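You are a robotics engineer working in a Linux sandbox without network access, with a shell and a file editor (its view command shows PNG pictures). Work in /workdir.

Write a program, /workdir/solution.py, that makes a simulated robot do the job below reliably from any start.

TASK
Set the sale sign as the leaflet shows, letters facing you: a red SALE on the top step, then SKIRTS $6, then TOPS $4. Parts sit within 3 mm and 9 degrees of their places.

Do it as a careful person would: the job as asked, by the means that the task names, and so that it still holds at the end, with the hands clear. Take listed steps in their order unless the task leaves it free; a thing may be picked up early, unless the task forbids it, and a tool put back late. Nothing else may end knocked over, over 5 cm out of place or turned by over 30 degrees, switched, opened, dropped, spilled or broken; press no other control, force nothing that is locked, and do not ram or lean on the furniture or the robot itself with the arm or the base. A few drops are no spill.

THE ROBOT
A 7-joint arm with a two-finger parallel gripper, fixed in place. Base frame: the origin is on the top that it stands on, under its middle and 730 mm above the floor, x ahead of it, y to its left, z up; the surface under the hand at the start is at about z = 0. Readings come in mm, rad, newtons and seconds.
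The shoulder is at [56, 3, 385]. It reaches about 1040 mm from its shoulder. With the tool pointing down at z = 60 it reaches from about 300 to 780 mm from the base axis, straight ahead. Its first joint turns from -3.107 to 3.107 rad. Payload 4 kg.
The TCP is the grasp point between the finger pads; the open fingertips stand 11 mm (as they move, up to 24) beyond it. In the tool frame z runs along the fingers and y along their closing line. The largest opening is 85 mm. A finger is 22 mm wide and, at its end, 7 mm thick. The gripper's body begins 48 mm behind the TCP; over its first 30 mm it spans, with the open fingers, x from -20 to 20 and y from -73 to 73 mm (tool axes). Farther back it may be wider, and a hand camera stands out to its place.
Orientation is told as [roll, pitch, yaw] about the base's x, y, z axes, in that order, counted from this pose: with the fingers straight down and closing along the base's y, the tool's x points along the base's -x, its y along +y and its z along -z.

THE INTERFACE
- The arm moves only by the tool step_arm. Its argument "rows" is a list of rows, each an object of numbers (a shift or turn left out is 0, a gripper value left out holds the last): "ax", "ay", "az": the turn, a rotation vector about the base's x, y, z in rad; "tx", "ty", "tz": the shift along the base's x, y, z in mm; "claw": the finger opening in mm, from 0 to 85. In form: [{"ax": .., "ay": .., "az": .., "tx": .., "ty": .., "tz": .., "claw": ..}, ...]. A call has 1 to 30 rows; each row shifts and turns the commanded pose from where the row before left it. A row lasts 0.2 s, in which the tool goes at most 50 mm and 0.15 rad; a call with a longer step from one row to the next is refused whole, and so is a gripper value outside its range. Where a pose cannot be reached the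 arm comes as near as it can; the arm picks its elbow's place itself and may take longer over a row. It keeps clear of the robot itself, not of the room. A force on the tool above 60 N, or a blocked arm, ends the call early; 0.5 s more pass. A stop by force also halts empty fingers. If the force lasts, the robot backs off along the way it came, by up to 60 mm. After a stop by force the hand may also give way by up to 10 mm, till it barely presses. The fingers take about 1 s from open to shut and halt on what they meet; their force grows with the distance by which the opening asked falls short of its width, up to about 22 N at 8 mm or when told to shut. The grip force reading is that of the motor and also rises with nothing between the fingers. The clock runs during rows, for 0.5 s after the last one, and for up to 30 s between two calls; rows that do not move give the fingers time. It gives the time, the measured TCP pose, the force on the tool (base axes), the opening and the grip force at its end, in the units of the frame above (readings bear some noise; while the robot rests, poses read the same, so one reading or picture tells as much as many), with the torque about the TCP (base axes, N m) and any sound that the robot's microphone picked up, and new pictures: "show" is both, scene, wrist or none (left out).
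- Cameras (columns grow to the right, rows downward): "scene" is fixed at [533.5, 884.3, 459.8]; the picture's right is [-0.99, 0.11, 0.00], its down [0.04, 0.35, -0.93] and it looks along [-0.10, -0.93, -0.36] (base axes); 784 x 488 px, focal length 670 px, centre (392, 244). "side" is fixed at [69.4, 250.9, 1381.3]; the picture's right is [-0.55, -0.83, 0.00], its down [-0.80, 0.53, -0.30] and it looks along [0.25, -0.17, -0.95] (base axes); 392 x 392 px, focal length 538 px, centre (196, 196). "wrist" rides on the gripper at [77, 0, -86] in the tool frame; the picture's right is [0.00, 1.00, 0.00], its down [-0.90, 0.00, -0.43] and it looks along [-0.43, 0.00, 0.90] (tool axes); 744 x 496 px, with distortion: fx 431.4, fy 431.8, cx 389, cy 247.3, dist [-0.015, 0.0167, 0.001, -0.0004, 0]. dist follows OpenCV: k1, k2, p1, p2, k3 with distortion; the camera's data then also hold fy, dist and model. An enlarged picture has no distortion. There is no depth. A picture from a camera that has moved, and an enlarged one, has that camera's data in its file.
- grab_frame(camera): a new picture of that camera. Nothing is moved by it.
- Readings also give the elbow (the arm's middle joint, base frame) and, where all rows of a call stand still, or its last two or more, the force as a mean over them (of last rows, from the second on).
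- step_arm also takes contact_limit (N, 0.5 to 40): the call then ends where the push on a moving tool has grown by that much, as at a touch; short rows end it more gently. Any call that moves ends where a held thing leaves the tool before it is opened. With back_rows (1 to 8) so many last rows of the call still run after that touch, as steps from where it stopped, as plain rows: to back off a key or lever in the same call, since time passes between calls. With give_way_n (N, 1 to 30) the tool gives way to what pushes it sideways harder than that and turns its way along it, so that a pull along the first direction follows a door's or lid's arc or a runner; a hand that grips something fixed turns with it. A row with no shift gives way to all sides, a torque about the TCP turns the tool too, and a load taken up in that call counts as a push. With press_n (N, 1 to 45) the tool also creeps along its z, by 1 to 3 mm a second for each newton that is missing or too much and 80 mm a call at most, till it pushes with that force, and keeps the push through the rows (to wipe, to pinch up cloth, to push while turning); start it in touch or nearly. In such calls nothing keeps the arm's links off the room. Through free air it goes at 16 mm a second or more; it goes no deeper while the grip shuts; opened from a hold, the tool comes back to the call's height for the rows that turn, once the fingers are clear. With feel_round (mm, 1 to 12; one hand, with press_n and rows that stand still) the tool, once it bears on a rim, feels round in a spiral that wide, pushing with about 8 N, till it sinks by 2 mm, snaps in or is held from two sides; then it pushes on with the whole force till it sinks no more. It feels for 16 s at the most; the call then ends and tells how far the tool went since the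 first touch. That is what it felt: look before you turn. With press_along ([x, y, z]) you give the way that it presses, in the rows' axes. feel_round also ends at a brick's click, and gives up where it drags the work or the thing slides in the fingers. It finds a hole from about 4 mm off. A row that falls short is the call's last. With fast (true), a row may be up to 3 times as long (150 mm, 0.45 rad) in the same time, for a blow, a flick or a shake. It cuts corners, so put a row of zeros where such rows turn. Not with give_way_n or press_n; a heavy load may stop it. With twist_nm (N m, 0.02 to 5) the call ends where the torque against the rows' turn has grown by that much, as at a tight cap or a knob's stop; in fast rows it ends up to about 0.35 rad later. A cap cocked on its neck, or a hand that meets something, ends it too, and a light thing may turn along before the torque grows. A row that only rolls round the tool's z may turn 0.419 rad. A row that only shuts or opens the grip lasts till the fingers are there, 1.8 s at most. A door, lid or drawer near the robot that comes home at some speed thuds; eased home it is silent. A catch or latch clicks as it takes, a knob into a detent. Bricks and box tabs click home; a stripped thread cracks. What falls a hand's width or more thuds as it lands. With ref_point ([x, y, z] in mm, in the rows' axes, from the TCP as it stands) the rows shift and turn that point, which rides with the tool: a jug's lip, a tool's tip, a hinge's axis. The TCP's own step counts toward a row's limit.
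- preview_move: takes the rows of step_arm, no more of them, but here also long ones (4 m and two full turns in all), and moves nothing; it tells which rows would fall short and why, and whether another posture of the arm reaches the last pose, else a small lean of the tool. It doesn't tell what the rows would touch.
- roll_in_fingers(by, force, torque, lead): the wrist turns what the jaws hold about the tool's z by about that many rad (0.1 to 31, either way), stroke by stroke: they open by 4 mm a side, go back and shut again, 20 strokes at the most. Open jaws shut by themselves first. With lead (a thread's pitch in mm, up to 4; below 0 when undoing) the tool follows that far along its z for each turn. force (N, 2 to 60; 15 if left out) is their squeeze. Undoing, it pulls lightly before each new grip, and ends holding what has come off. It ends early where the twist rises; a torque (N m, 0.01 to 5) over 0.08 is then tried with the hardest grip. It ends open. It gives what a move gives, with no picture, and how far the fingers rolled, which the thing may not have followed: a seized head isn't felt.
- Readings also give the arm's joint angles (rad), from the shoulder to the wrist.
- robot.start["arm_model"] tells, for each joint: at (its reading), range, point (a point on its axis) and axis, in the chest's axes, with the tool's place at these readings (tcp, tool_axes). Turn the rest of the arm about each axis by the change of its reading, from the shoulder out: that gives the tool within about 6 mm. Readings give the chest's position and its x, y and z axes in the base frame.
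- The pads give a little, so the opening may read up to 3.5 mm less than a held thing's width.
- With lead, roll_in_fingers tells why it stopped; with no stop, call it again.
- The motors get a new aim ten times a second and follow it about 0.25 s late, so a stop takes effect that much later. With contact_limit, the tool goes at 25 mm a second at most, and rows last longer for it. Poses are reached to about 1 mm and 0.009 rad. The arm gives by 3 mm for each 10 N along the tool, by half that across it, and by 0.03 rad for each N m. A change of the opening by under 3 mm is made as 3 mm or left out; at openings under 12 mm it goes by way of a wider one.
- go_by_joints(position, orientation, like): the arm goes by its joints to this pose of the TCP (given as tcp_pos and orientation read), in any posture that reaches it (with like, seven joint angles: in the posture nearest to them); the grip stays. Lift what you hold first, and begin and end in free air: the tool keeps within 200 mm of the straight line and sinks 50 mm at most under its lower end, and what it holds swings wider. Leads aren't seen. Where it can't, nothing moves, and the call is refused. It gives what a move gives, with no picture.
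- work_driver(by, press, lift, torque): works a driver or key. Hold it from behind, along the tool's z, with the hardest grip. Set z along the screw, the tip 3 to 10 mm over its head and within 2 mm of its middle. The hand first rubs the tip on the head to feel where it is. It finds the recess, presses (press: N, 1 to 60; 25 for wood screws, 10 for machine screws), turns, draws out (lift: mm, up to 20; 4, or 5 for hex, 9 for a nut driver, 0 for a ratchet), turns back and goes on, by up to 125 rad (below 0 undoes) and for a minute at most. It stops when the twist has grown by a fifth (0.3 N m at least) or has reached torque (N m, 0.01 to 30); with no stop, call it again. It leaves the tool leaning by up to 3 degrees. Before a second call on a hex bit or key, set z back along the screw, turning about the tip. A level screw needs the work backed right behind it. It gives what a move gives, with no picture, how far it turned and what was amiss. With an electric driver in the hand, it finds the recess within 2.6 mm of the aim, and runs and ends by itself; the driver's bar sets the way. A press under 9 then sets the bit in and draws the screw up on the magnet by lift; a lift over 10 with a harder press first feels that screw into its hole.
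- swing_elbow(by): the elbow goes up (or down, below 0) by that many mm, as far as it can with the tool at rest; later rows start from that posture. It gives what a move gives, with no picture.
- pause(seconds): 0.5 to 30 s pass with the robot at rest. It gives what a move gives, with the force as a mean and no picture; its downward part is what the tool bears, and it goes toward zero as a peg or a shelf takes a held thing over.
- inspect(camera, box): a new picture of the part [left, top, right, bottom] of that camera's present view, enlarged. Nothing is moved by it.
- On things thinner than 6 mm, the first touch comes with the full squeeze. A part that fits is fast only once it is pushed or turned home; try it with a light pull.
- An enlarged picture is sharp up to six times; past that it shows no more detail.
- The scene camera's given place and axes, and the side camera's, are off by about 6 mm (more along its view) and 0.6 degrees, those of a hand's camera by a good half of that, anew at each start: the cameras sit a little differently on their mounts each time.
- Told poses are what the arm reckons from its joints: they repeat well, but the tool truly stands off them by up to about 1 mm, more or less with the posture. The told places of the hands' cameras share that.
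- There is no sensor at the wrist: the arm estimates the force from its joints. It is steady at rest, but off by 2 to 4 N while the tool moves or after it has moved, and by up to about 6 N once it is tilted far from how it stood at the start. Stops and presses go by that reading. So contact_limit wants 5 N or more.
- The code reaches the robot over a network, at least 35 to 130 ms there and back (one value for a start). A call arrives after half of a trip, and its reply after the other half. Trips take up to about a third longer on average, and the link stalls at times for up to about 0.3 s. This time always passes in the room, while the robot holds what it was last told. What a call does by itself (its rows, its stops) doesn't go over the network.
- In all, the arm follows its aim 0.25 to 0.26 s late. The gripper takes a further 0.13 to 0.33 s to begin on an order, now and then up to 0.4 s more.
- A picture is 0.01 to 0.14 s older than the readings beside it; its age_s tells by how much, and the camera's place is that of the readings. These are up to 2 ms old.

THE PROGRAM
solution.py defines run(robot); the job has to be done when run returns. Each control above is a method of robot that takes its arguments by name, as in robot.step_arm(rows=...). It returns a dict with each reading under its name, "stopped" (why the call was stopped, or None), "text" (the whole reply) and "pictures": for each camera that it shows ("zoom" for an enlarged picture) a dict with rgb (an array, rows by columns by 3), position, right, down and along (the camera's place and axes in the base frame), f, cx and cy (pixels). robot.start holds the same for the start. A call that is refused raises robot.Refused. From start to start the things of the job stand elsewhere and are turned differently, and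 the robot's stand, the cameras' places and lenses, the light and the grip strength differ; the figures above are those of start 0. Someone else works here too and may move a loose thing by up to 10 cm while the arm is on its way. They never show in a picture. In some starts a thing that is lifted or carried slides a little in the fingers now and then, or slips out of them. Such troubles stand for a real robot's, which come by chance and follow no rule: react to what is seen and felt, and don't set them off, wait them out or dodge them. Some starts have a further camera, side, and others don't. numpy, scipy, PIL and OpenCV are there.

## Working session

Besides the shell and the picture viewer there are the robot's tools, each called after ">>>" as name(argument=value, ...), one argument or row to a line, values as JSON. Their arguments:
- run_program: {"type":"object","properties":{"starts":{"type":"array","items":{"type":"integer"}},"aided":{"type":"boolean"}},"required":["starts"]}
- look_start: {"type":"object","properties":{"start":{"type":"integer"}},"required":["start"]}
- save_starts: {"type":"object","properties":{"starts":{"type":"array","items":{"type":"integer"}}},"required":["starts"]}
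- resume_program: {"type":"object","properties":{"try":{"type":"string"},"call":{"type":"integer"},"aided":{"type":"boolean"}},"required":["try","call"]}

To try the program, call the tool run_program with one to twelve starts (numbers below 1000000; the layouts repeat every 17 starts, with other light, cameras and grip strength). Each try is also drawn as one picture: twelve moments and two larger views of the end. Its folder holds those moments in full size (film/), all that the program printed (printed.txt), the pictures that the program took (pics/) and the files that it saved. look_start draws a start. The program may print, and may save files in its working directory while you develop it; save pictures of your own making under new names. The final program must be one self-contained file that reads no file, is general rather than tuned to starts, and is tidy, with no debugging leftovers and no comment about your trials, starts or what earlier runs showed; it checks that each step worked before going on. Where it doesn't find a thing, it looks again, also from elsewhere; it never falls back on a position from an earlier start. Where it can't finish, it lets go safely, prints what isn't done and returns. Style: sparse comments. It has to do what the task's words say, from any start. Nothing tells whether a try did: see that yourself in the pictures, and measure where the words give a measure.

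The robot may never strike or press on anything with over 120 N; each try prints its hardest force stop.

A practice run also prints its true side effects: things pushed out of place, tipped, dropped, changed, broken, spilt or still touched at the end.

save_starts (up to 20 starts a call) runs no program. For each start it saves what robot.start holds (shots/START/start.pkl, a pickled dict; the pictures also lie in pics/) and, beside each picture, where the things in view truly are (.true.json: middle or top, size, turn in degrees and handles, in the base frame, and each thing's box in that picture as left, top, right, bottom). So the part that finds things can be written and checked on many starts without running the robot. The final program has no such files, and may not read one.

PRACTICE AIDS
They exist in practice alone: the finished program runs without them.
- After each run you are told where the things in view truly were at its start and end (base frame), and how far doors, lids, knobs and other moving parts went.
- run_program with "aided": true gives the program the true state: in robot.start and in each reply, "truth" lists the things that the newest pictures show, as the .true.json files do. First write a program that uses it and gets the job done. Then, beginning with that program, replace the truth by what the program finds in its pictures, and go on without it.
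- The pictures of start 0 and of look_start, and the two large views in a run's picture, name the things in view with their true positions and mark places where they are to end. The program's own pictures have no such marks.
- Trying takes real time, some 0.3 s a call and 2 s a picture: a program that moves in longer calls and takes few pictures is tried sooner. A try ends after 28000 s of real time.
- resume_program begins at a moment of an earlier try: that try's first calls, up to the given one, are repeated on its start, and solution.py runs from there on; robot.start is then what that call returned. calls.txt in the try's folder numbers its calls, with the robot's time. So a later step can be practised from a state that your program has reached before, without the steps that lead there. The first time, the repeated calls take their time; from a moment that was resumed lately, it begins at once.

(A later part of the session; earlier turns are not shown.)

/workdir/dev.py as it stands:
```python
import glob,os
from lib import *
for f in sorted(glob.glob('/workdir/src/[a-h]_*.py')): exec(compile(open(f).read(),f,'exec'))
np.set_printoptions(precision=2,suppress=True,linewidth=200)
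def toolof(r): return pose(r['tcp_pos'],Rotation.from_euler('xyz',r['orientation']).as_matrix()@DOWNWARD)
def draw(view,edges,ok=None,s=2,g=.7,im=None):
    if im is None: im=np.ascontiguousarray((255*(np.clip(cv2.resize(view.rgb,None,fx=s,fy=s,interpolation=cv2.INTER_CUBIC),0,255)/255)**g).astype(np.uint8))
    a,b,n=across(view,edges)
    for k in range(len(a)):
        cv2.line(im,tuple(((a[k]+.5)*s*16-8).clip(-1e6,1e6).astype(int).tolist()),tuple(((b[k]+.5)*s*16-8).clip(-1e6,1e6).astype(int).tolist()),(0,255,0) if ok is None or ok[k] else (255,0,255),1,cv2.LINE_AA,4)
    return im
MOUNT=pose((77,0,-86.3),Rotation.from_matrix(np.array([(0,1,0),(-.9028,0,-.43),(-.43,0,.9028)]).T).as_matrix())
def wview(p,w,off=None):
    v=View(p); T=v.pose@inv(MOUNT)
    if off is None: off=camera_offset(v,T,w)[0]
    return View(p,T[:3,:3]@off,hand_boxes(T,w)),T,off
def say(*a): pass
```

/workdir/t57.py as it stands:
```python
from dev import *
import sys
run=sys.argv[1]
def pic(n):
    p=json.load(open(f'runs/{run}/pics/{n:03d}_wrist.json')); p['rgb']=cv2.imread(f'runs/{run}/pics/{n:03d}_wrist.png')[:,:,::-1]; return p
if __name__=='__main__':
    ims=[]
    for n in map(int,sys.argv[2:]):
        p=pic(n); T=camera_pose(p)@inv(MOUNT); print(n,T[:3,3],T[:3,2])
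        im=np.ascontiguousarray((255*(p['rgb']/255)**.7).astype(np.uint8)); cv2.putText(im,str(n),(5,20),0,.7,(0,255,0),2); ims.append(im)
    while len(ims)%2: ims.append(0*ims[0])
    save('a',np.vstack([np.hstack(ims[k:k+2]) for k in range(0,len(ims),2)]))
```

```bash
cd /workdir && sed -n 1010,1493p solution.py
```

```text
        A, B, C = np.eye(3)[[a, b, c]]
        turn, u, v = grid(np.radians(range(0, 360, 15)), *[span(TILE[k] / 2 + 8, 1 if k == 1 else 4) for k in (b, c)]).T
        tips = pose(u[:, None] * B + v[:, None] * C, spin(A, turn) @ np.array([C, A, B]).T)
        tips = tips[(T @ tips)[:, 2, 2] < -0.68]
        area = 4 * np.all(np.abs(apply(tips, grid(span(10, 2), [0], range(-1, -30, -2)))) < TILE / 2, -1).sum(1)
        holds, area = tips[area > 30] @ pose(-finger_tip(TILE[a]) * UP), area[area > 30]
        for holds in (holds, holds @ pose(R=rz(np.pi))) if len(holds) else ():
            tools = T @ holds
            cost = (30 * tightness(ground, tools, TILE[a]) + 40 * (1 + tools[:, 2, 2]) - 0.15 * np.minimum(area, 200)
                    + 0.4 * np.linalg.norm(apply(holds, finger_tip(TILE[a]) * UP[None])[:, 0], axis=1) + 0.1 * TILE[a])
            for rest, to_go in zip(SIDES, (0, 1, 1, 1, 1, 2)):
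                lying = pose(UP * np.abs(rest[2] @ TILE) / 2, rest) @ holds
                clear = (apply(lying, finger_points(TILE[a]))[..., 2].min(1) > 1) & (apply(lying, BODY)[..., 2].min(1) > 5)
                total = cost + 100 * to_go + 40 * (1 + lying[:, 2, 2]) + FAR * (~clear | (lying[:, 2, 2] > -0.68))
                for lean in np.unique(lying[total < FAR / 2, 2, 0].round(2)):
                    k = np.argmin(total + FAR * (lying[:, 2, 0].round(2) != lean))
                    ways.append((total[k], holds[k], TILE[a], rest))
    return sorted(ways, key=lambda way: way[0])


@dataclass
class Stray:
    """A tile that is in no known slot."""
    tile: tuple
    place: np.ndarray
    pose: np.ndarray = None
    read: bool = False
    tries: int = 0
    hold: np.ndarray = None
    landings: list = None


class Job:
    def __init__(self, robot):
        self.robot, self.hand = robot, Hand(robot)
        self.arm = self.hand.arm
        self.block, self.racks = sign_block(), [tile_rack("left rack"), tile_rack("right rack")]
        self.holders = [self.block, *self.racks]
        self.load = self.held = self.style = self.stray = None
        self.way_out, self.barred, self.failures, self.seeds = [], set(), set(), itertools.count()

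    # Finding the block and the racks

    def ready_hand(self):
        """Gets the fingers clear, finds the camera's true place from them and sets them ajar."""
        self.hand.emerge()
        for opening in (85, 70, 55):
            self.hand.grip(opening)
            offset, share = camera_offset(self.hand.look(), self.hand.tool, self.hand.opening)
            if share > 0.6:
                self.hand.offset = offset
                break
        self.hand.grip(AJAR)

    def overviews(self):
        """The fixed cameras' pictures; then more of them, and the hand's, with the arm in other places."""
        pictures = self.robot.start["pictures"]
        fixed = [name for name in ("scene", "side") if name in pictures]
        yield from (View(pictures[name]) for name in fixed)
        self.ready_hand()
        for seed, turn in enumerate((0, 0.5, 1, -0.5, -1, -1.4, -0.75, -0.25, 0.25, 0.75)):
            patch = grid((250, 600), (-130, 130), [0])
            view = self.hand.vantage(apply(pose(self.arm.shoulder * (1, 1, 0), rz(turn)), patch), seed)
            if view:
                yield from (View(self.robot.grab_frame(camera=name)["pictures"][name]) for name in fixed)
                yield view

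    def survey(self):
        """Rough places of the block and of the racks that flank it."""
        blocks, racks = [], []
        for view in self.overviews():
            blocks += [(*patch, view) for patch in self.block.patches(view, (0, 0), 850, 1)]
            racks += [(*patch, view) for patch in self.racks[0].patches(view, (0, 0), 850, 2)]
            for found in sorted(itertools.product(blocks, racks, racks), key=lambda f: -min(p[0] for p in f)):
                middle, left, right = (patch[1][:3, 3] for patch in found)
                if (min(patch[0] for patch in found) > 0.33 and np.cross(right, left)[2] > 0
                        and np.linalg.norm(right - left) > 450 and np.linalg.norm((left + right) / 2 - middle) < 200):
                    for holder, (_, T, seen) in zip(self.holders, found):
                        holder.pose = pose(T[:3, 3], rz(bearing(right - left)))
                        holder.pose = level(holder.search(seen, T[:3, 3], 30, holder is not self.block)[0])
                    return
        raise Trouble("the block and the racks are not found")

    def frame_bench(self):
        left, right = (rack.pose[:3, 3] for rack in self.racks)
        self.arm.bench = pose((left + right) / 2, rz(bearing(right - left)))

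    def locate(self, holder, known=True, facing=False, first=0):
        """Finds a holder with the hand camera, from the front if asked; gives the picture and the pose in it."""
        for seed in range(first, first + 6):
            view = self.hand.vantage(holder.corners(), seed, -holder.pose[:3, 1] if facing else None)
            T, share = holder.search(view, holder.pose[:3, 3], 140, known) if view else (None, 0)
            if share > 0.35:
                holder.pose = level(T)
                if share > 0.55 and view.frames(view.pixels(holder.corners())).mean() > 0.7:
                    return view, T
        raise Trouble(f"the {holder.name} is not found")

    def read_rack(self, rack):
        rack.tiles = [UNREAD] * len(rack.slots)
        for attempt in range(6):
            view, T = self.locate(rack, attempt > 0, True, attempt)
            for k in [k for k, tile in enumerate(rack.tiles) if tile == UNREAD]:
                tile, mark = read_face(view, T @ rack.seat(k))
                if mark > 0.72:
                    rack.tiles[k] = tile
                elif rack.shows(view, T, k, False) > 0.3 + rack.shows(view, T, k, True):
                    rack.tiles[k] = None
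            if UNREAD not in rack.tiles:
                return
            if all(tile in (None, UNREAD) for tile in rack.tiles):
                rack.pose, rack.tiles = rack.pose @ pose(R=rz(np.pi)), rack.tiles[::-1]

    def track(self, holder, k, view, near=False):
        """The seat of slot k as this picture shows it."""
        T, share = holder.settle(view, holder.pose, 0 if near else 4, 0.012)
        if share < (0.35 if near else 0.5):
            raise Setback(f"the {holder.name} is not where it was")
        seat = pose((T @ holder.seat(k))[:3, 3], level(T)[:3, :3])
        holder.pose = level(seat @ inv(holder.seat(k)))
        return seat

    # From slot to slot

    def rooms(self, holder, k):
        barred = [(holder.name, k, g) in self.barred for g in range(len(GRASPS))]
        return np.where(barred, -FAR, approaches(self.arm, holder.pose @ holder.seat(k) @ GRASPS)[2])

    def free_slots(self):
        return [(rack, j) for rack in self.racks for j, tile in enumerate(rack.tiles) if not tile]

    def routes(self, sources, k):
        """For each source's rooms, a grasp and its cost: one that reaches slot k, or else a slot to grip anew in."""
        there = self.rooms(self.block, k)
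        routes = [choose(here, there) for here in sources]
        if min(cost for cost, _ in routes) > FAR / 2:
            for between in [self.rooms(*slot) for slot in self.free_slots()]:
                for n, here in enumerate(sources):
                    cost, g = choose(here, between)
                    routes[n] = min(routes[n], (cost + choose(between, there)[0], g))
        return routes

    def take(self, k):
        sources = [(rack, j) for rack in self.racks for j, tile in enumerate(rack.tiles) if tile == SIGN[k][:2]]
        if not sources:
            raise Trouble("there is no such tile in the racks")
        (cost, g), (rack, j) = min(zip(self.routes([self.rooms(*slot) for slot in sources], k), sources), key=lambda r: r[0])
        if cost > FAR / 2:
            raise Trouble("the tile is out of reach")
        self.pick(rack, j, g)

    def bring(self, k):
        """Stands the held tile in slot k or, if this grasp does not reach that, in a rack on the way."""
        there = self.rooms(self.block, k)
        if there[self.style] > 0:
            self.place(self.block, k)
        else:
            self.shelve(there)

    def shelve(self, onward):
        slots = [(self.rooms(*slot), slot) for slot in self.free_slots()]
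        slots = [(choose(room, onward)[0] - min(room[self.style], 18), slot) for room, slot in slots if room[self.style] > 0]
        if not slots:
            raise Trouble("no slot is in reach")
        self.place(*min(slots, key=lambda s: s[0])[1])

    def arrive(self, holder, k, g):
        """Goes to the gate over a slot; gives the seat as seen from there."""
        for _ in range(4):
            try:
                gate = self.hand.go_over(holder.pose @ holder.seat(k) @ GRASPS[g])
            except Blocked:
                self.barred.add((holder.name, k, g))
                raise
            view = self.hand.look()
            if self.load:
                self.gauge(view)
            try:
                seat = self.track(holder, k, view)
            except Setback:
                self.locate(holder)
                continue
            self.way_out = [shifted(seat @ GRASPS[g], UP * LIFT), gate]
            return seat
        raise Trouble(f"the {holder.name} does not stay put")

    def rise(self, **options):
        """Straight up out of the tiles, then back to the gate."""
        if self.way_out:
            (lift, gate), self.way_out = self.way_out, []
            self.hand.glide(shifted(self.hand.aim, UP * max(lift[2, 3] - self.hand.aim[2, 3], 0)), gate, **options)

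    def pick(self, holder, k, g):
        hand, tile = self.hand, holder.tiles[k]
        tool = self.arrive(holder, k, g) @ GRASPS[g]
        hand.glide(shifted(tool, UP * LIFT), shifted(tool, UP * 36), claw=AJAR, show="wrist")
        seat = self.track(holder, k, hand.look(), True)
        tool = seat @ GRASPS[g]
        reached = hand.glide(shifted(tool, UP * 30), tool, contact_limit=12, show="wrist")
        holder.tiles[k], self.stray = None, Stray(tile, seat[:3, 3])
        if not reached:
            raise Setback("the fingers met something")
        self.seize(seat, g)

    def seize(self, foot, g):
        """Shuts the fingers on the faces of the tile at foot, and lifts it."""
        hand = self.hand
        hand.look()
        self.held = pose((inv(hand.tool) @ foot)[:3, 3] * (1, 0, 1), GRASPS[g][:3, :3].T)
        hand.clasp(TILE[1])
        self.load, self.style, self.stray = self.stray.tile, g, None
        tile = self.gauge(hand.look(), False)
        self.held = inv(hand.tool) @ tile
        hand.glide(shifted(hand.aim, UP * 14), step=7)
        self.rise()

    def gauge(self, view, loose=True):
        """Where the held tile truly is, for it may have slid down; it then hides a part of the view."""
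        T = self.hand.tool @ self.held
        edges = held_edges(view, T)
        if loose:
            slides = np.arange(-3, 12, 0.25)
            poses = T @ pose(-slides[:, None] * UP)
            marks = [comb(view, edges[k:k + 3], poses, 1.2) for k in (0, 3, 6)]
            slide = slides[np.argmax(np.dot((0.6, 2, 1), marks) + 0.3 * (np.abs(slides) < 0.9))]
            if abs(slide) > 1:
                self.held = self.held @ pose(-slide * UP)
                T = self.hand.tool @ self.held
        F, _ = fit(view, edges, T, (1.5, 0.5, 0.4, 0.002, 0.015 if loose else 0.004, 0.002), (5, 3, 2))
        view.hand.append((F, *TILE_BOX))
        return F

    def offset(self, holder, k):
        """From the held tile's foot to its seat."""
        view = self.hand.look()
        tile = self.gauge(view)
        seat = self.track(holder, k, view, True)
        return seat[:3, 3] - tile[:3, 3]

    def place(self, holder, k):
        hand = self.hand
        seat = self.arrive(holder, k, self.style)
        goal = seat @ GRASPS[self.style]
        goal = shifted(goal, seat[:3, 3] - (goal @ self.held)[:3, 3])
        if not hand.glide(shifted(goal, UP * LIFT), shifted(goal, UP * 17), contact_limit=15, show="wrist"):
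            raise Setback("something is in the way")
        for n in range(12):
            dither = 0.3 * n ** 0.5 * np.array([1.6 * np.sin(2.4 * n), np.cos(2.4 * n), 0])
            goal = pose(self.offset(holder, k) + hand.tool[:3, 3] + seat[:3, :3] @ dither, goal[:3, :3])
            hand.glide(shifted(goal, UP * 14), shifted(goal, UP * 0.8), step=2.5, contact_limit=7, show="wrist")
            if self.offset(holder, k)[2] > -5.5:
                break
            hand.glide(shifted(hand.aim, UP * (goal[2, 3] + 17 - hand.aim[2, 3])), show="wrist")
        else:
            raise Setback("the tile does not go in")
        hand.grip(AJAR)
        holder.tiles[k], self.load = self.load, None
        self.rise(show="wrist")
        view = hand.look()
        T, share = holder.settle(view, holder.pose, 0, 0)
        if share < 0.5 or holder.shows(view, T, k, True) < 0.7:
            self.confirm(holder, [k])

    def confirm(self, holder, slots):
        """Reads the tiles in these slots from the front. The first that is not there counts as a stray."""
        for attempt in range(4):
            view, T = self.locate(holder, True, True, attempt)
            slots = [k for k in slots if read_face(view, T @ holder.seat(k), holder.tiles[k])[1] < 0.8]
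            if not slots:
                return
        self.stray = Stray(holder.tiles[slots[0]], (T @ holder.seat(slots[0]))[:3, 3])
        holder.tiles[slots[0]] = None

    # Getting back a tile that went astray

    def scan(self, centre, reach, facing, turns):
        points = centre + grid((-reach, reach), (-reach, reach), (0, 30))
        views = [self.hand.vantage(points, next(self.seeds), rz(facing + turn)[:, 0]) for turn in turns]
        return [Clues(view, self.holders, self.stray.tile[0]) for view in views if view]

    def sightings(self):
        """Likely poses of the stray with the pictures that show them, from ever farther off."""
        if self.stray.pose is not None:
            yield self.stray.pose, []
        place = self.stray.place * (1, 1, 0)
        for holder in self.holders:
            if box_distance(apply(inv(holder.pose), place), holder.low, holder.high) < 120:
                self.locate(holder)
        around = [place + r * rz(turn)[:, 0] for r, n in ((170, 6), (330, 10)) for turn in np.arange(n) * 2 * np.pi / n]
        around = [p for p in around if box_distance(self.arm.on_bench(p), (-480, -400, -1), (500, 140, 1)) < 0]
        around.sort(key=lambda p: np.linalg.norm(p - place) + 0.3 * np.linalg.norm(p - self.block.pose[:3, 3]))
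        for centre in [place, place, *around]:
            clues = self.scan(centre, 90, next(self.seeds), (0, 2.1, 4.2))
            if clues:
                found = find_stray(clues, Ground(self.holders), self.arm.bench, centre, 140)[:3]
                yield from ((T, clues) for T in found[evidence(clues, found) > 4.5])

    def seek(self):
        """The pose of the stray's middle, and whether its glyph was seen."""
        for T, clues in self.sightings():
            close, ground = self.scan(T[:3, 3], 25, bearing(T[:3, 1]), np.arange(4) * np.pi / 2), Ground(self.holders)
            if len(close) > 1:
                T = find_stray(close + clues, ground, self.arm.bench, T[:3, 3], 35)[0]
                if evidence(close, T[None])[0] > 9:
                    return right_way(at_rest(T, ground), self.stray, close + clues)
        raise Trouble("the tile is lost")

    def retrieve(self, k):
        """Takes up the stray: as from a slot if it stands so, else in a way that can set it down nearer to upright."""
        T, read = self.seek()
        self.stray.place, self.stray.pose, self.stray.read = T[:3, 3], T, read
        _, y, z = self.arm.on_bench(T[:3, 3])
        self.arm.leaflet = max(LEAFLET, y - 0.6 * z + 25)
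        tools, ground = T @ FOOT @ GRASPS, Ground(self.holders)
        if read and self.stray.tries < 2:
            rooms = np.minimum(approaches(self.arm, tools)[2], 18 - 10 * tightness(ground, tools, TILE[1]))
            [(cost, g)] = self.routes([rooms], k)
            if cost < FAR / 2:
                self.reach_for(tools[g], TILE[1])
                return self.seize(T @ FOOT, g)
        ways = regrips(T, ground)
        luck = np.random.default_rng(next(self.seeds)).uniform(0, 40 * self.stray.tries, len(ways))
        for _, hold, width, rest in [ways[n] for n in np.argsort([way[0] for way in ways] + luck)]:
            landings = approaches(self.arm, (T @ hold)[None])[2][0] > 3 and self.landings(hold, rest, ground)
            if landings:
                self.reach_for(T @ hold, width)
                self.hand.clasp(width)
                self.stray.hold, self.stray.landings = hold, landings[:6] + [T]
                self.hand.glide(shifted(self.hand.aim, UP * 25), step=5, contact_limit=15)
                return self.rise()
        self.drag(T, ground)

    def drag(self, T, ground):
        """Slides the stray, with the fingertips on top of it, to where it can be gripped."""
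        hand, turns = self.hand, rz(np.radians(range(0, 360, 15)))
        goals = [goal for goal in shifted(T, 22 * turns[:, :, 0]) if ground.gaps(apply(goal, POINTS), -2).min() > -2]
        goals = [(way[0], goal) for goal in goals for way in regrips(goal, ground)[:3]
                 if approaches(self.arm, (goal @ way[1])[None])[2][0] > 3]
        tools = pose(T[:3, 3] + UP * (np.abs(T[2, :3]) @ TILE / 2 + finger_tip(PLAY) + 3), turns @ DOWNWARD)
        rooms = np.minimum(approaches(self.arm, tools)[2], 18 - 10 * tightness(ground, tools, 0))
        if not goals or rooms.max() < 3 or self.stray.tries > 6:
            raise Trouble("the tile lies where the fingers cannot get it")
        goal = min(goals, key=lambda g: g[0])[1]
        self.reach_for(tools[rooms.argmax()], 0)
        hand.glide(*[hand.aim] * 8, shifted(hand.aim, goal[:3, 3] - T[:3, 3]), step=2, press_n=6)
        hand.aim, self.stray.pose = hand.tool, goal
        self.rise()

    def open_spot(self):
        """A place on the bench in front of the left rack."""
        spots = apply(self.arm.bench, grid(range(-375, 0, 25), range(-250, -125, 25), [0]))
        clear = np.min([box_distance(apply(inv(h.pose), spots), h.low, h.high) for h in self.holders], 0)
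        out = np.linalg.norm((spots - self.arm.shoulder)[:, :2], axis=1)
        return spots[np.argmin(np.abs(out - 470) / 3 - np.minimum(clear, 160))]

    def landings(self, hold, rest, ground):
        """Poses for the tile in the open; the best face away from the robot and let it grip anew."""
        spot, turns = self.open_spot(), np.radians(np.arange(-180, 180, 15))
        outward = bearing(spot - self.arm.shoulder) + np.pi / 2
        goals = pose(spot + UP * np.abs(rest[2] @ TILE) / 2, rz(outward + turns) @ rest)
        _, q, room = approaches(self.arm, goals @ hold)
        then = np.max([approaches(self.arm, goals @ way[1])[2] for way in regrips(goals[0], ground)[:2]], 0)
        worth = np.minimum(room, 25) + np.clip(then, 0, 25) - 3 * np.abs(turns) - np.abs(q[:, 6] - self.hand.q[6])
        return [goals[n] for n in np.argsort(-worth) if room[n] > 3]

    def reach_for(self, tool, width):
        hand = self.hand
        self.stray.tries += 1
        self.way_out = [shifted(tool, UP * LIFT), hand.go_over(tool)]
        hand.grip(width + PLAY)
        if hand.glide(self.way_out[0], shifted(tool, way_up(tool) * 30), contact_limit=12):
            if hand.glide(tool, step=2.5, contact_limit=7):
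                return
        if hand.tool[2, 3] > tool[2, 3] + 3:
            raise Setback("the fingers met something")
        hand.glide(shifted(hand.aim, UP * 3))

    def set_down(self):
        hand, stray = self.hand, self.stray
        if not stray.landings:
            raise Trouble("there is no place to set the tile down")
        goal = stray.landings.pop(0)
        tool = goal @ stray.hold
        self.way_out = [shifted(tool, UP * LIFT), hand.go_over(tool)]
        if not hand.glide(self.way_out[0], shifted(tool, UP * 15), contact_limit=12):
            raise Setback("something is in the way")
        self.release(tool)
        self.stray = Stray(stray.tile, goal[:3, 3], goal, stray.read)

    def release(self, tool):
        """Lowers what is held to that pose or till it touches, and leaves it there."""
        hand = self.hand
        hand.glide(shifted(tool, -UP), step=1.5, contact_limit=6)
        hand.grip(hand.opening + PLAY)
        hand.glide(shifted(hand.aim, UP * 30), step=6)
        self.rise()

    # The job

    def fill(self, k):
        setbacks = Counter()
        for _ in range(36):
            if self.block.tiles[k] and not self.stray:
                return
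            try:
                if self.load:
                    self.bring(k)
                elif self.hand.holding:
                    self.set_down()
                elif self.stray:
                    self.retrieve(k)
                else:
                    self.take(k)
            except (Setback, self.robot.Refused) as setback:
                self.back_off(setback)
                setbacks[str(setback)] += not isinstance(setback, Blocked)
                if setbacks[str(setback)] > 4:
                    raise
            finally:
                self.arm.leaflet = LEAFLET
        raise Trouble("too many setbacks")

    def back_off(self, reason):
        try:
            self.rise()
        except Slipped as slip:
            reason = slip
        if isinstance(reason, Slipped):
            self.load, self.stray = None, Stray(self.load or self.stray.tile, self.hand.tool[:3, 3])

    def let_go(self):
        """Empties the hand: into a rack, or else onto the bench or whatever is below."""
        hand, failure = self.hand, (Trouble, self.robot.Refused)
        with suppress(*failure):
            self.rise()
            if self.load:
                self.shelve(np.full(len(GRASPS), FAR))
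        with suppress(*failure):
            self.rise()
            if hand.holding:
                hand.go_over(pose(self.open_spot() + UP * 30, rz(heading(self.block.pose)) @ DOWNWARD))
        with suppress(*failure):
            if hand.holding:
                self.way_out = [hand.aim, hand.aim]
                self.release(pose((*hand.aim[:2, 3], 25), hand.aim[:3, :3]))
        self.load = self.stray = None

    def set_tiles(self):
        """Fills the empty slots in the sign's order; gives up at the second tile that cannot be set."""
        for k in range(len(SIGN)):
            if len(self.failures) < 2 and k not in self.failures and not self.block.tiles[k]:
                try:
                    self.fill(k)
                except (Trouble, self.robot.Refused) as trouble:
                    print(f"The {SIGN[k][0]} {SIGN[k][1]} cannot be set: {trouble}")
                    self.failures.add(k)
                    self.let_go()

    def work(self):
        self.survey()
        self.frame_bench()
        self.ready_hand()
        for rack in self.racks:
            self.read_rack(rack)
        self.frame_bench()
        self.locate(self.block, False)
        for _ in range(3):
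            self.set_tiles()
            self.confirm(self.block, [k for k, tile in enumerate(self.block.tiles) if tile])
            if not self.stray:
                break


def run(robot):
    job = Job(robot)
    try:
        job.work()
    except (Trouble, robot.Refused) as trouble:
        print("Stopped:", trouble)
        job.let_go()
    missing = [f"{colour} {glyph} on the {STEPS[step]} step"
               for (colour, glyph, step, _), tile in zip(SIGN, job.block.tiles) if not tile]
    if missing:
        print("Not done:", ", ".join(missing))
```

```bash
cd /workdir && python t57.py 039_start136 29 32 39 40 42 43 && cp v/a.png v/b.png && python t57.py 039_start137 363 364 365 368 373 383
```

```text
29 [ 178.61 -142.15   46.  ] [-0.45 -0.45 -0.77]
32 [ 179.2  -141.51   46.2 ] [-0.45 -0.46 -0.77]
39 [445.46  33.87 164.81] [-0.5  -0.4  -0.77]
40 [447.43  35.36 102.61] [-0.49 -0.41 -0.77]
42 [447.03  35.06  97.51] [-0.49 -0.41 -0.77]
43 [446.63  35.36 103.32] [-0.49 -0.41 -0.77]
363 [ 177.61 -215.19  165.21] [ 0.1   0.1  -0.99]
364 [ 177.25 -214.56   86.85] [ 0.1   0.1  -0.99]
365 [ 176.23 -215.36   50.37] [ 0.1   0.1  -0.99]
368 [ 176.26 -215.3    50.46] [ 0.1   0.1  -0.99]
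373 [ 298.22 -214.55  212.25] [-0.23 -0.03 -0.97]
383 [ -44.2  -271.86  247.8 ] [ 0.23  0.11 -0.97]
```

View /workdir/v/b.png

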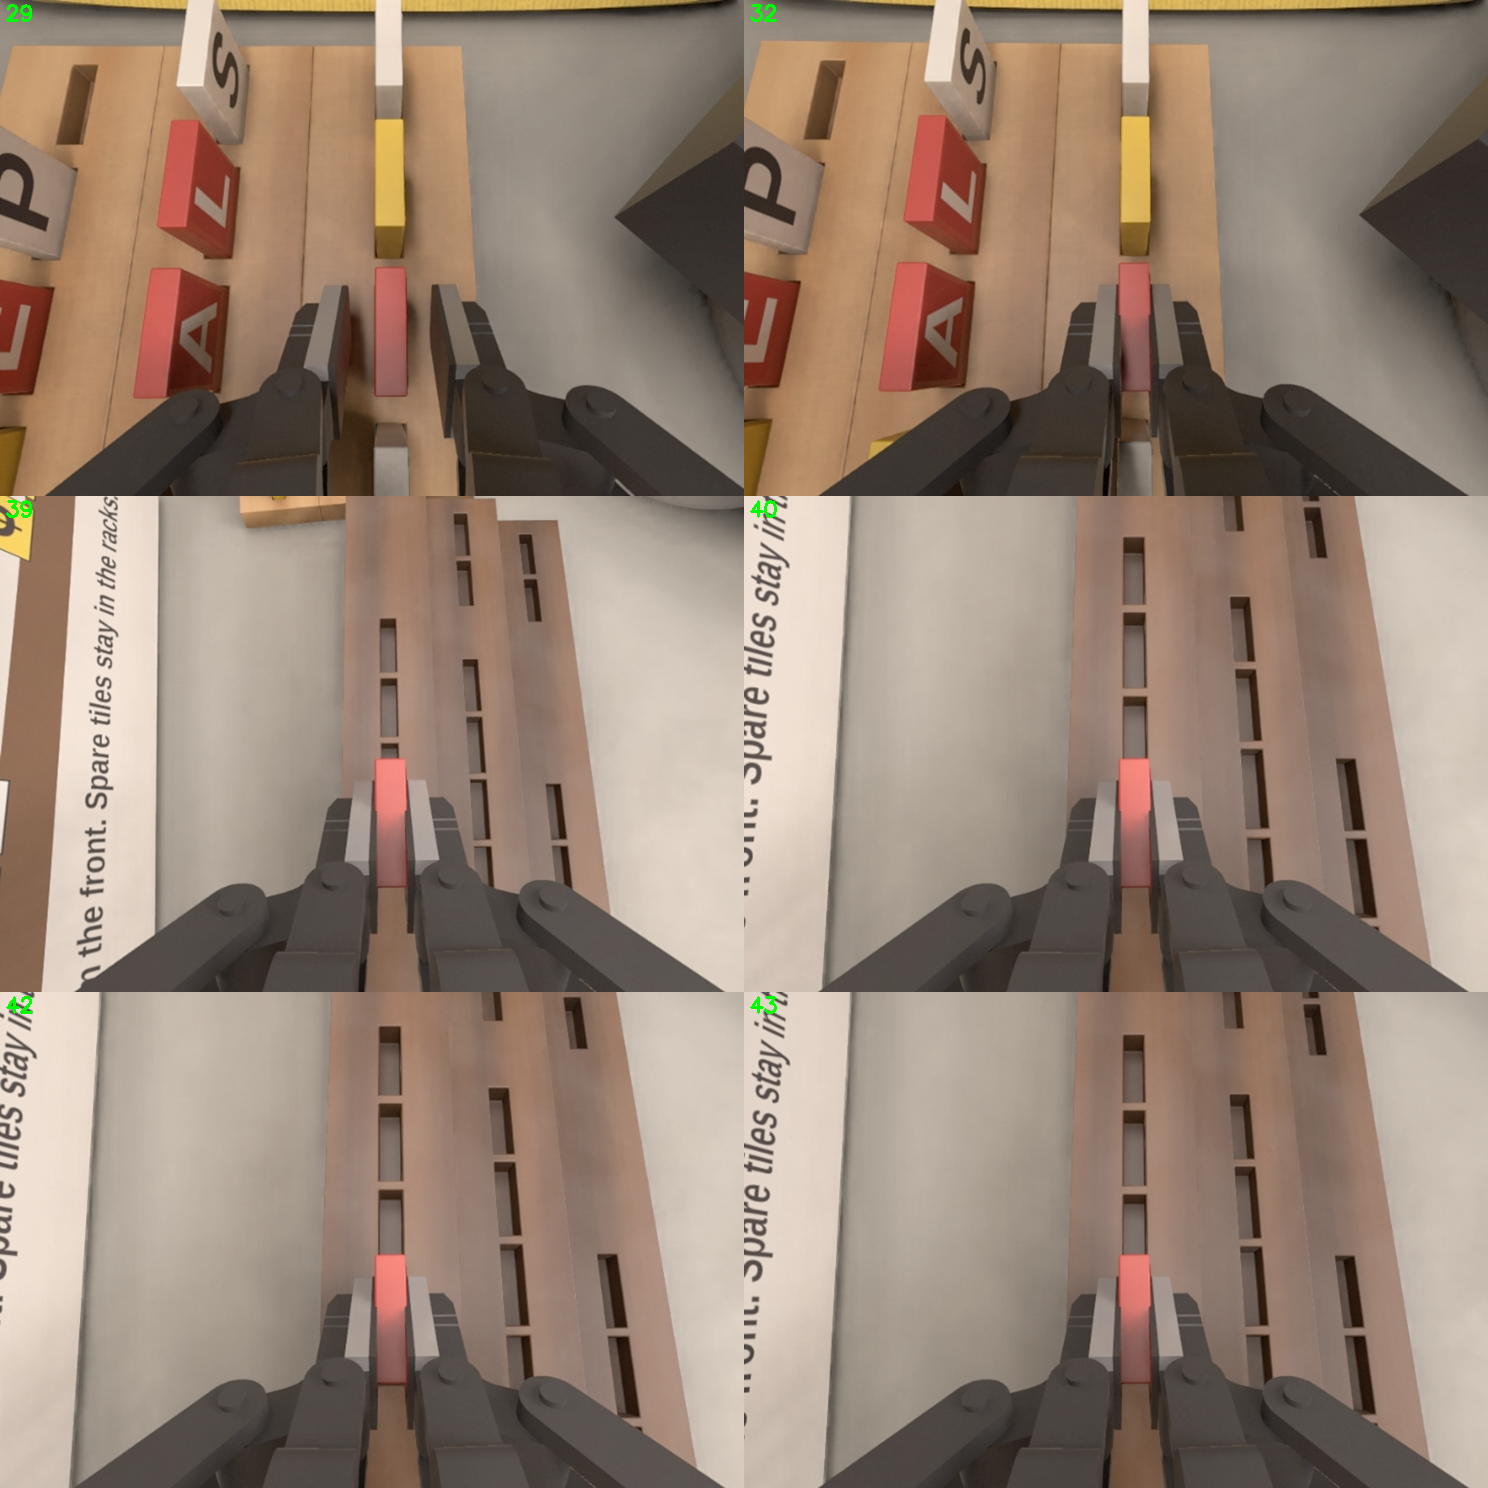

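View /workdir/v/a.png

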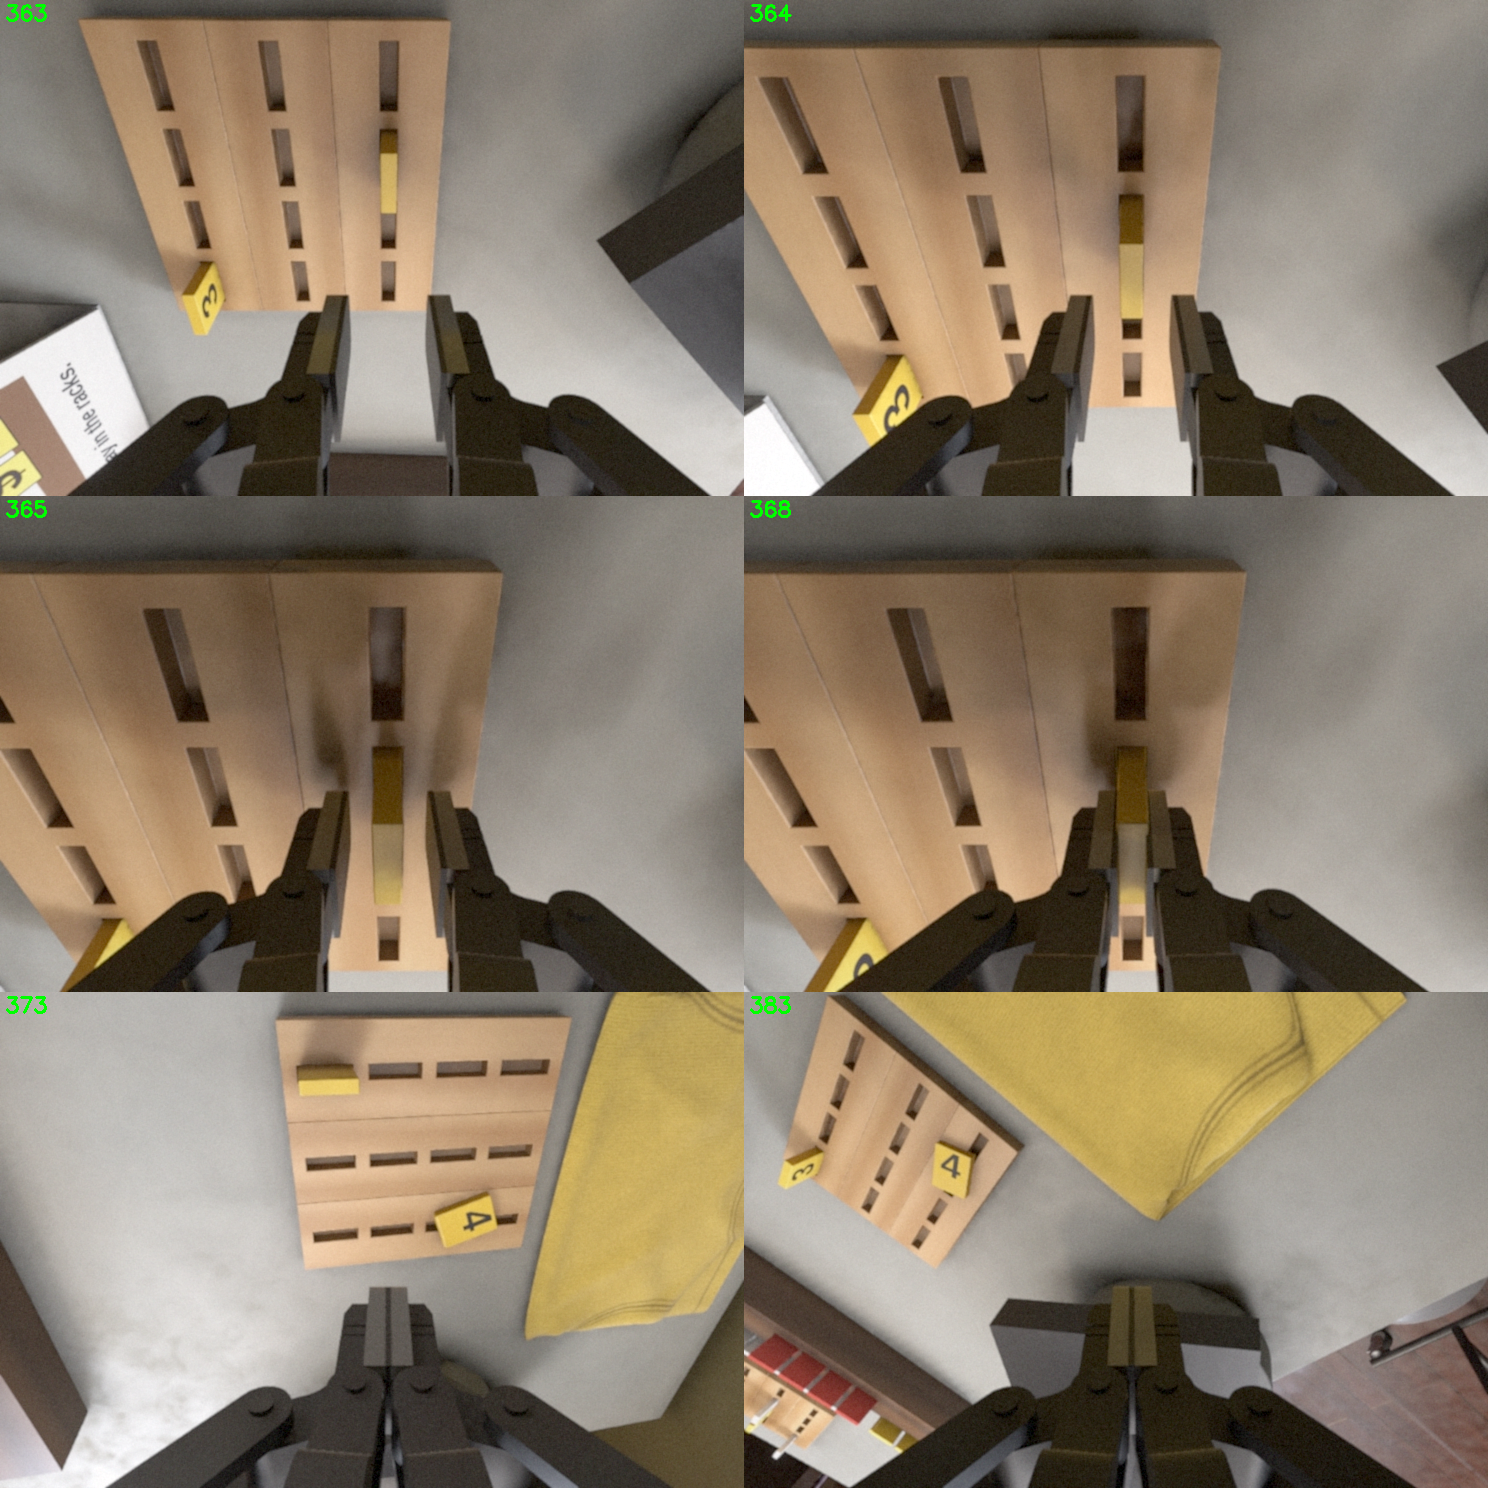

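```bash
cd /workdir && python t57.py 039_start136 44 47 52 58 79 81 && python - <<'E'
import cv2
im=cv2.imread('/workdir/v/a.png'); cv2.imwrite('/workdir/v/a.png',cv2.resize(im,None,fx=.75,fy=.75,interpolation=cv2.INTER_AREA))
E
sed -n 28,40p runs/039_start136/calls.txt | tr '\n' ';'; ls runs/039_start136/pics | grep -v json | sed -n 8,22p | tr '\n' ' '
```

```text
44 [446.2   35.61  97.18] [-0.5  -0.41 -0.76]
47 [444.43  34.2  164.63] [-0.49 -0.41 -0.77]
52 [343.03 179.22 253.82] [ 0.21 -0.43 -0.88]
58 [369.82 241.92 277.38] [ 0.1  -0.35 -0.93]
79 [411.57 112.86 193.36] [ 0.28 -0.08 -0.96]
81 [421.03  35.77 182.31] [ 0.2   0.2  -0.96]
28 60.3 s go_by_joints;29 60.4 s preview_move;30 60.5 s grab_frame;31 63.6 s step_arm;32 65.5 s step_arm;33 66.4 s step_arm;34 68.3 s step_arm;35 69.5 s step_arm;36 70.7 s step_arm;37 75.9 s go_by_joints;38 81.1 s go_by_joints;39 81.2 s grab_frame;40 85.2 s go_by_joints;027_wrist.png 028_wrist.png 029_wrist.png 032_wrist.png 039_wrist.png 040_wrist.png 042_wrist.png 043_wrist.png 044_wrist.png 047_wrist.png 052_wrist.png 056_wrist.png 058_wrist.png 060_wrist.png 063_wrist.png 
```

View /workdir/v/a.png

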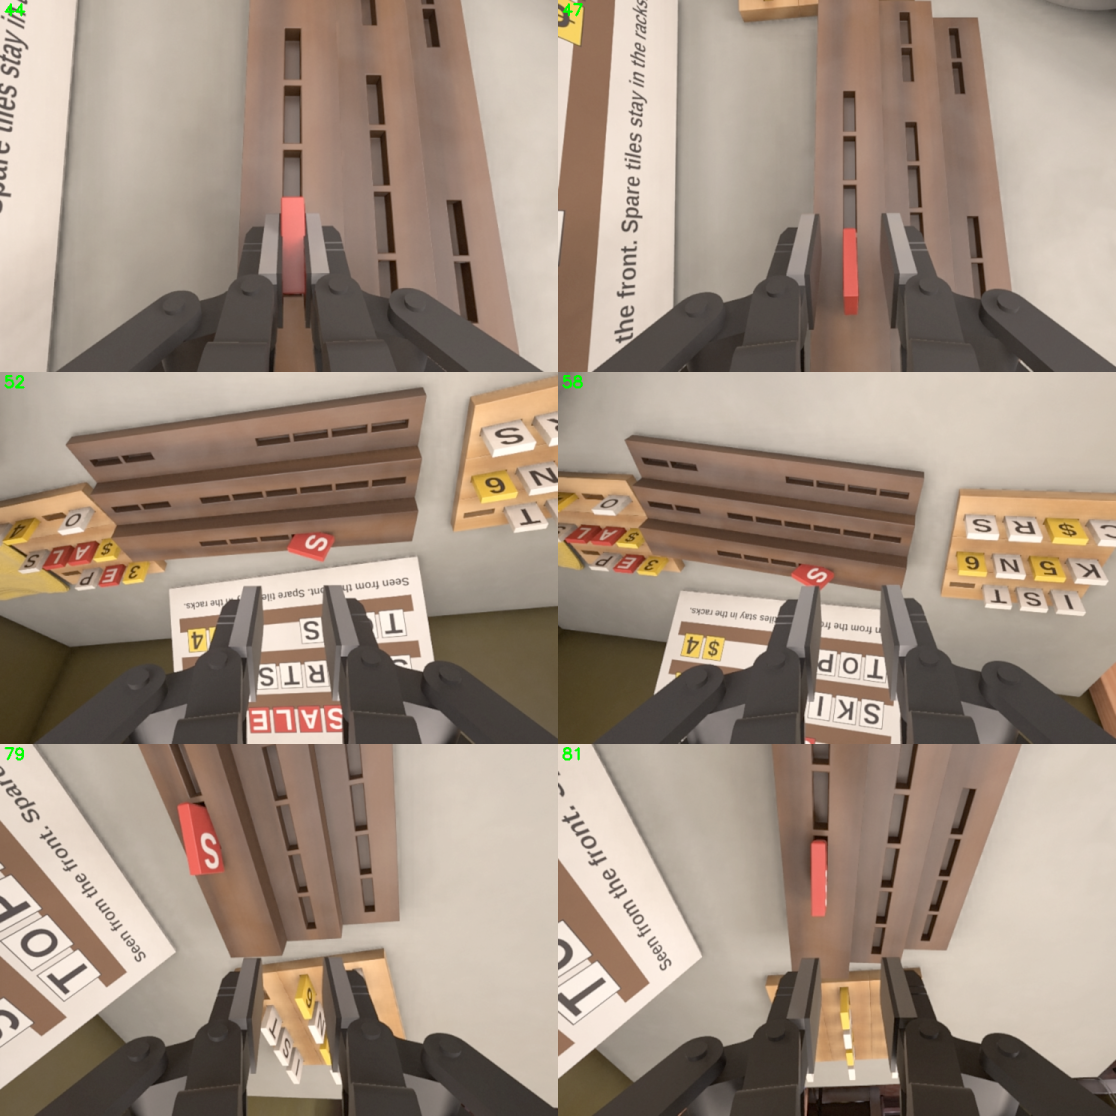

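```bash
cd /workdir && cat dev.py | head -40; cat runs/039_start136/pics/044_wrist.json; cat build.sh; ls src
```

```text
import glob,os
from lib import *
for f in sorted(glob.glob('/workdir/src/[a-h]_*.py')): exec(compile(open(f).read(),f,'exec'))
np.set_printoptions(precision=2,suppress=True,linewidth=200)
def toolof(r): return pose(r['tcp_pos'],Rotation.from_euler('xyz',r['orientation']).as_matrix()@DOWNWARD)
def draw(view,edges,ok=None,s=2,g=.7,im=None):
    if im is None: im=np.ascontiguousarray((255*(np.clip(cv2.resize(view.rgb,None,fx=s,fy=s,interpolation=cv2.INTER_CUBIC),0,255)/255)**g).astype(np.uint8))
    a,b,n=across(view,edges)
    for k in range(len(a)):
        cv2.line(im,tuple(((a[k]+.5)*s*16-8).clip(-1e6,1e6).astype(int).tolist()),tuple(((b[k]+.5)*s*16-8).clip(-1e6,1e6).astype(int).tolist()),(0,255,0) if ok is None or ok[k] else (255,0,255),1,cv2.LINE_AA,4)
    return im
MOUNT=pose((77,0,-86.3),Rotation.from_matrix(np.array([(0,1,0),(-.9028,0,-.43),(-.43,0,.9028)]).T).as_matrix())
def wview(p,w,off=None):
    v=View(p); T=v.pose@inv(MOUNT)
    if off is None: off=camera_offset(v,T,w)[0]
    return View(p,T[:3,:3]@off,hand_boxes(T,w)),T,off
def say(*a): pass
{"position": [444.4, 33.5, 212.8], "right": [-0.642, 0.7666, 0.004], "down": [0.7401, 0.6212, -0.2574], "along": [-0.1998, -0.1623, -0.9663], "f": 431.4, "cx": 389.0, "cy": 247.3, "fy": 431.8, "dist": [-0.015, 0.0167, 0.001, -0.0004, 0], "model": "radial", "age_s": 0.113}cd /workdir; cat src/[a-h]_*.py src/z_debug.py > solution.py; python -c "import solution"
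a_head.py
b_arm.py
c_view.py
d_glyph.py
d_holder.py
e_hand.py
f_grasp.py
f_stray.py
g_job.py
x_motion.py
x_run1.py
y_blind.py
y_drop.py
y_resume.py
z_debug.py
```

```bash
cd /workdir && cat src/z_debug.py && sh build.sh && echo "CAP = 40" >> solution.py
```

```text
import pickle, time
np.set_printoptions(precision=2, suppress=True, linewidth=200)
LAYOUT=[['wC','y$','wR','wS','wK','y5','wN','y6','wI','wS','wT',None],['wO','rS','y4','wT','y$','rA','rL','wS','y3','rE','wP',None]]
LOG = {"n": 0, "t": 0, "f": None}


def say(*a):
    out = []
    for x in a:
        if isinstance(x, np.ndarray) and x.shape == (4, 4):
            out.append("[%.2f %.2f %.2f | %.1f %.1f %.1f]" % (*x[:3, 3], *np.degrees(rotvec(x[:3, :3]))))
        elif isinstance(x, (float, np.floating)):
            out.append("%.2f" % x)
        else:
            out.append(str(x))
    if LOG["f"] is None:
        LOG["f"] = open("log.txt", "w")
    LOG["f"].write("%d %.0fs %s\n" % (LOG["n"], LOG["t"], " ".join(out))); LOG["f"].flush()


class Capped(Exception):
    pass


class watch:
    def __init__(self, robot):
        self.r, self.start, self.Refused = robot, robot.start, robot.Refused
        self.f = open("calls.pkl", "wb")
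        pickle.dump(("start", {}, robot.start), self.f)

    def __getattr__(self, name):
        def call(**k):
            if LOG["n"] > globals().get("CAP", 900): raise Capped()
            try:
                r = getattr(self.r, name)(**k)
            except self.Refused as e:
                say("REFUSED", name, e); pickle.dump((name, k, str(e)), self.f); raise
            LOG["n"] += 1; LOG["t"] = r.get("time", LOG["t"])
            if r.get("truth") and r.get("pictures"): LOG["truth"] = {k: t for k, t in enumerate(r["truth"]) if "tile" in t["name"]}
            q = dict(r); q["pictures"] = {c: dict(p, rgb=cv2.imencode(".png", p["rgb"])[1]) for c, p in (r.get("pictures") or {}).items()}
            pickle.dump((name, k, q), self.f); self.f.flush()
            if r.get("stopped"): say("STOP", name, r["stopped"], r.get("wrist_force"))
            if name == "preview_move" and "every row is in reach" not in r["text"].lower(): say("PREVIEW", r["text"])
            if "sound" in r["text"].lower() or "heard" in r["text"].lower(): say("TEXT", r["text"][-300:].replace("\n", " | "))
            if "elbow" in r and r["elbow"][2] > 590: say("elbow", r["elbow"][2])
            return r
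        return call


def dump(job, T):
    pickle.dump((LOG["n"], job.stray.tile, T, job.hand.offset, job.arm.bench, [(h.pose, list(h.tiles)) for h in job.holders]), open("found%04d.pkl" % LOG["n"], "wb"))
    near = [t for t in LOG.get("truth", {}).values() if np.linalg.norm(t["centre"] - T[:3, 3]) < 20]
    return [("err", (T[:3, 3] - t["centre"]).round(1).tolist(), t["tilt"]) for t in near]


plain_run = run


def run(robot):
    try:
        plain_run(robot)
    except Capped:
        print("practice cap")
```

```bash
cd /workdir && grep -n "def gauge" -A75 src/g_job.py
```

```text
204:    def gauge(self, view, loose=True):
205-        """Where the held tile truly is, for it may have slid down; it then hides a part of the view."""
206-        T = self.hand.tool @ self.held
207-        edges = held_edges(view, T)
208-        if loose:
209-            slides = np.arange(-3, 12, 0.25)
210-            poses = T @ pose(-slides[:, None] * UP)
211-            marks = [comb(view, edges[k:k + 3], poses, 1.2) for k in (0, 3, 6)]
212-            slide = slides[np.argmax(np.dot((0.6, 2, 1), marks) + 0.3 * (np.abs(slides) < 0.9))]
213-            if abs(slide) > 1:
214-                say("  SLIDE", slide)
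215-                self.held = self.held @ pose(-slide * UP)
216-                T = self.hand.tool @ self.held
217-        F, good = fit(view, edges, T, (1.5, 0.5, 0.4, 0.002, 0.015 if loose else 0.004, 0.002), (5, 3, 2))
218-        say("  gauge", inv(T) @ F, good[:9].astype(int), good.mean(), self.hand.opening)
219-        view.hand.append((F, *TILE_BOX))
220-        return F
221-
222-    def offset(self, holder, k):
223-        """From the held tile's foot to its seat."""
224-        view = self.hand.look()
225-        tile = self.gauge(view)
226-        seat = self.track(holder, k, view, True)
227-        say("  tile", inv(seat) @ tile)
228-        return seat[:3, 3] - tile[:3, 3]
229-
230-    def place(self, holder, k):
231-        hand = self.hand
232-        seat = self.arrive(holder, k, self.style)
233-        say("PLACE", self.load, holder.name, k)
234-        goal = seat @ GRASPS[self.style]
235-        goal = shifted(goal, seat[:3, 3] - (goal @ self.held)[:3, 3])
236-        if not hand.glide(shifted(goal, UP * LIFT), shifted(goal, UP * 17), contact_limit=15, show="wrist"):
237-            raise Setback("something is in the way")
238-        for n in range(12):
239-            dither = 0.3 * n ** 0.5 * np.array([1.6 * np.sin(2.4 * n), np.cos(2.4 * n), 0])
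240-            goal = pose(self.offset(holder, k) + hand.tool[:3, 3] + seat[:3, :3] @ dither, goal[:3, :3])
241-            hand.glide(shifted(goal, UP * 14), shifted(goal, UP * 0.8), step=2.5, contact_limit=7, show="wrist")
242-            say("  insert", seat[:3, :3].T @ (hand.tool[:3, 3] - goal[:3, 3]), hand.reply["wrist_force"])
243-            if self.offset(holder, k)[2] > -5.5:
244-                break
245-            hand.glide(shifted(hand.aim, UP * (goal[2, 3] + 17 - hand.aim[2, 3])), show="wrist")
246-        else:
247-            raise Setback("the tile does not go in")
248-        hand.grip(AJAR)
249-        holder.tiles[k], self.load = self.load, None
250-        self.rise(show="wrist")
251-        view = hand.look()
252-        T, share = holder.settle(view, holder.pose, 0, 0)
253-        say("  check", share, holder.shows(view, T, k, True))
254-        if share < 0.5 or holder.shows(view, T, k, True) < 0.7:
255-            self.confirm(holder, [k])
256-
257-    def confirm(self, holder, slots):
258-        """Reads the tiles in these slots from the front. The first that is not there counts as a stray."""
259-        for attempt in range(4):
260-            view, T = self.locate(holder, True, True, attempt)
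261-            say("  proof", *[read_face(view, T @ holder.seat(k), holder.tiles[k])[1] for k in slots])
262-            slots = [k for k in slots if read_face(view, T @ holder.seat(k), holder.tiles[k])[1] < 0.8]
263-            if not slots:
264-                return
265-        self.stray = Stray(holder.tiles[slots[0]], (T @ holder.seat(slots[0]))[:3, 3])
266-        holder.tiles[slots[0]] = None
267-
268-    # Getting back a tile that went astray
269-
270-    def scan(self, centre, reach, facing, turns):
271-        points = centre + grid((-reach, reach), (-reach, reach), (0, 30))
272-        views = [self.hand.vantage(points, next(self.seeds), rz(facing + turn)[:, 0]) for turn in turns]
273-        return [Clues(view, self.holders, self.stray.tile[0]) for view in views if view]
274-
275-    def sightings(self):
276-        """Likely poses of the stray with the pictures that show them, from ever farther off."""
277-        if self.stray.pose is not None:
278-            yield self.stray.pose, []
279-        place = self.stray.place * (1, 1, 0)
```

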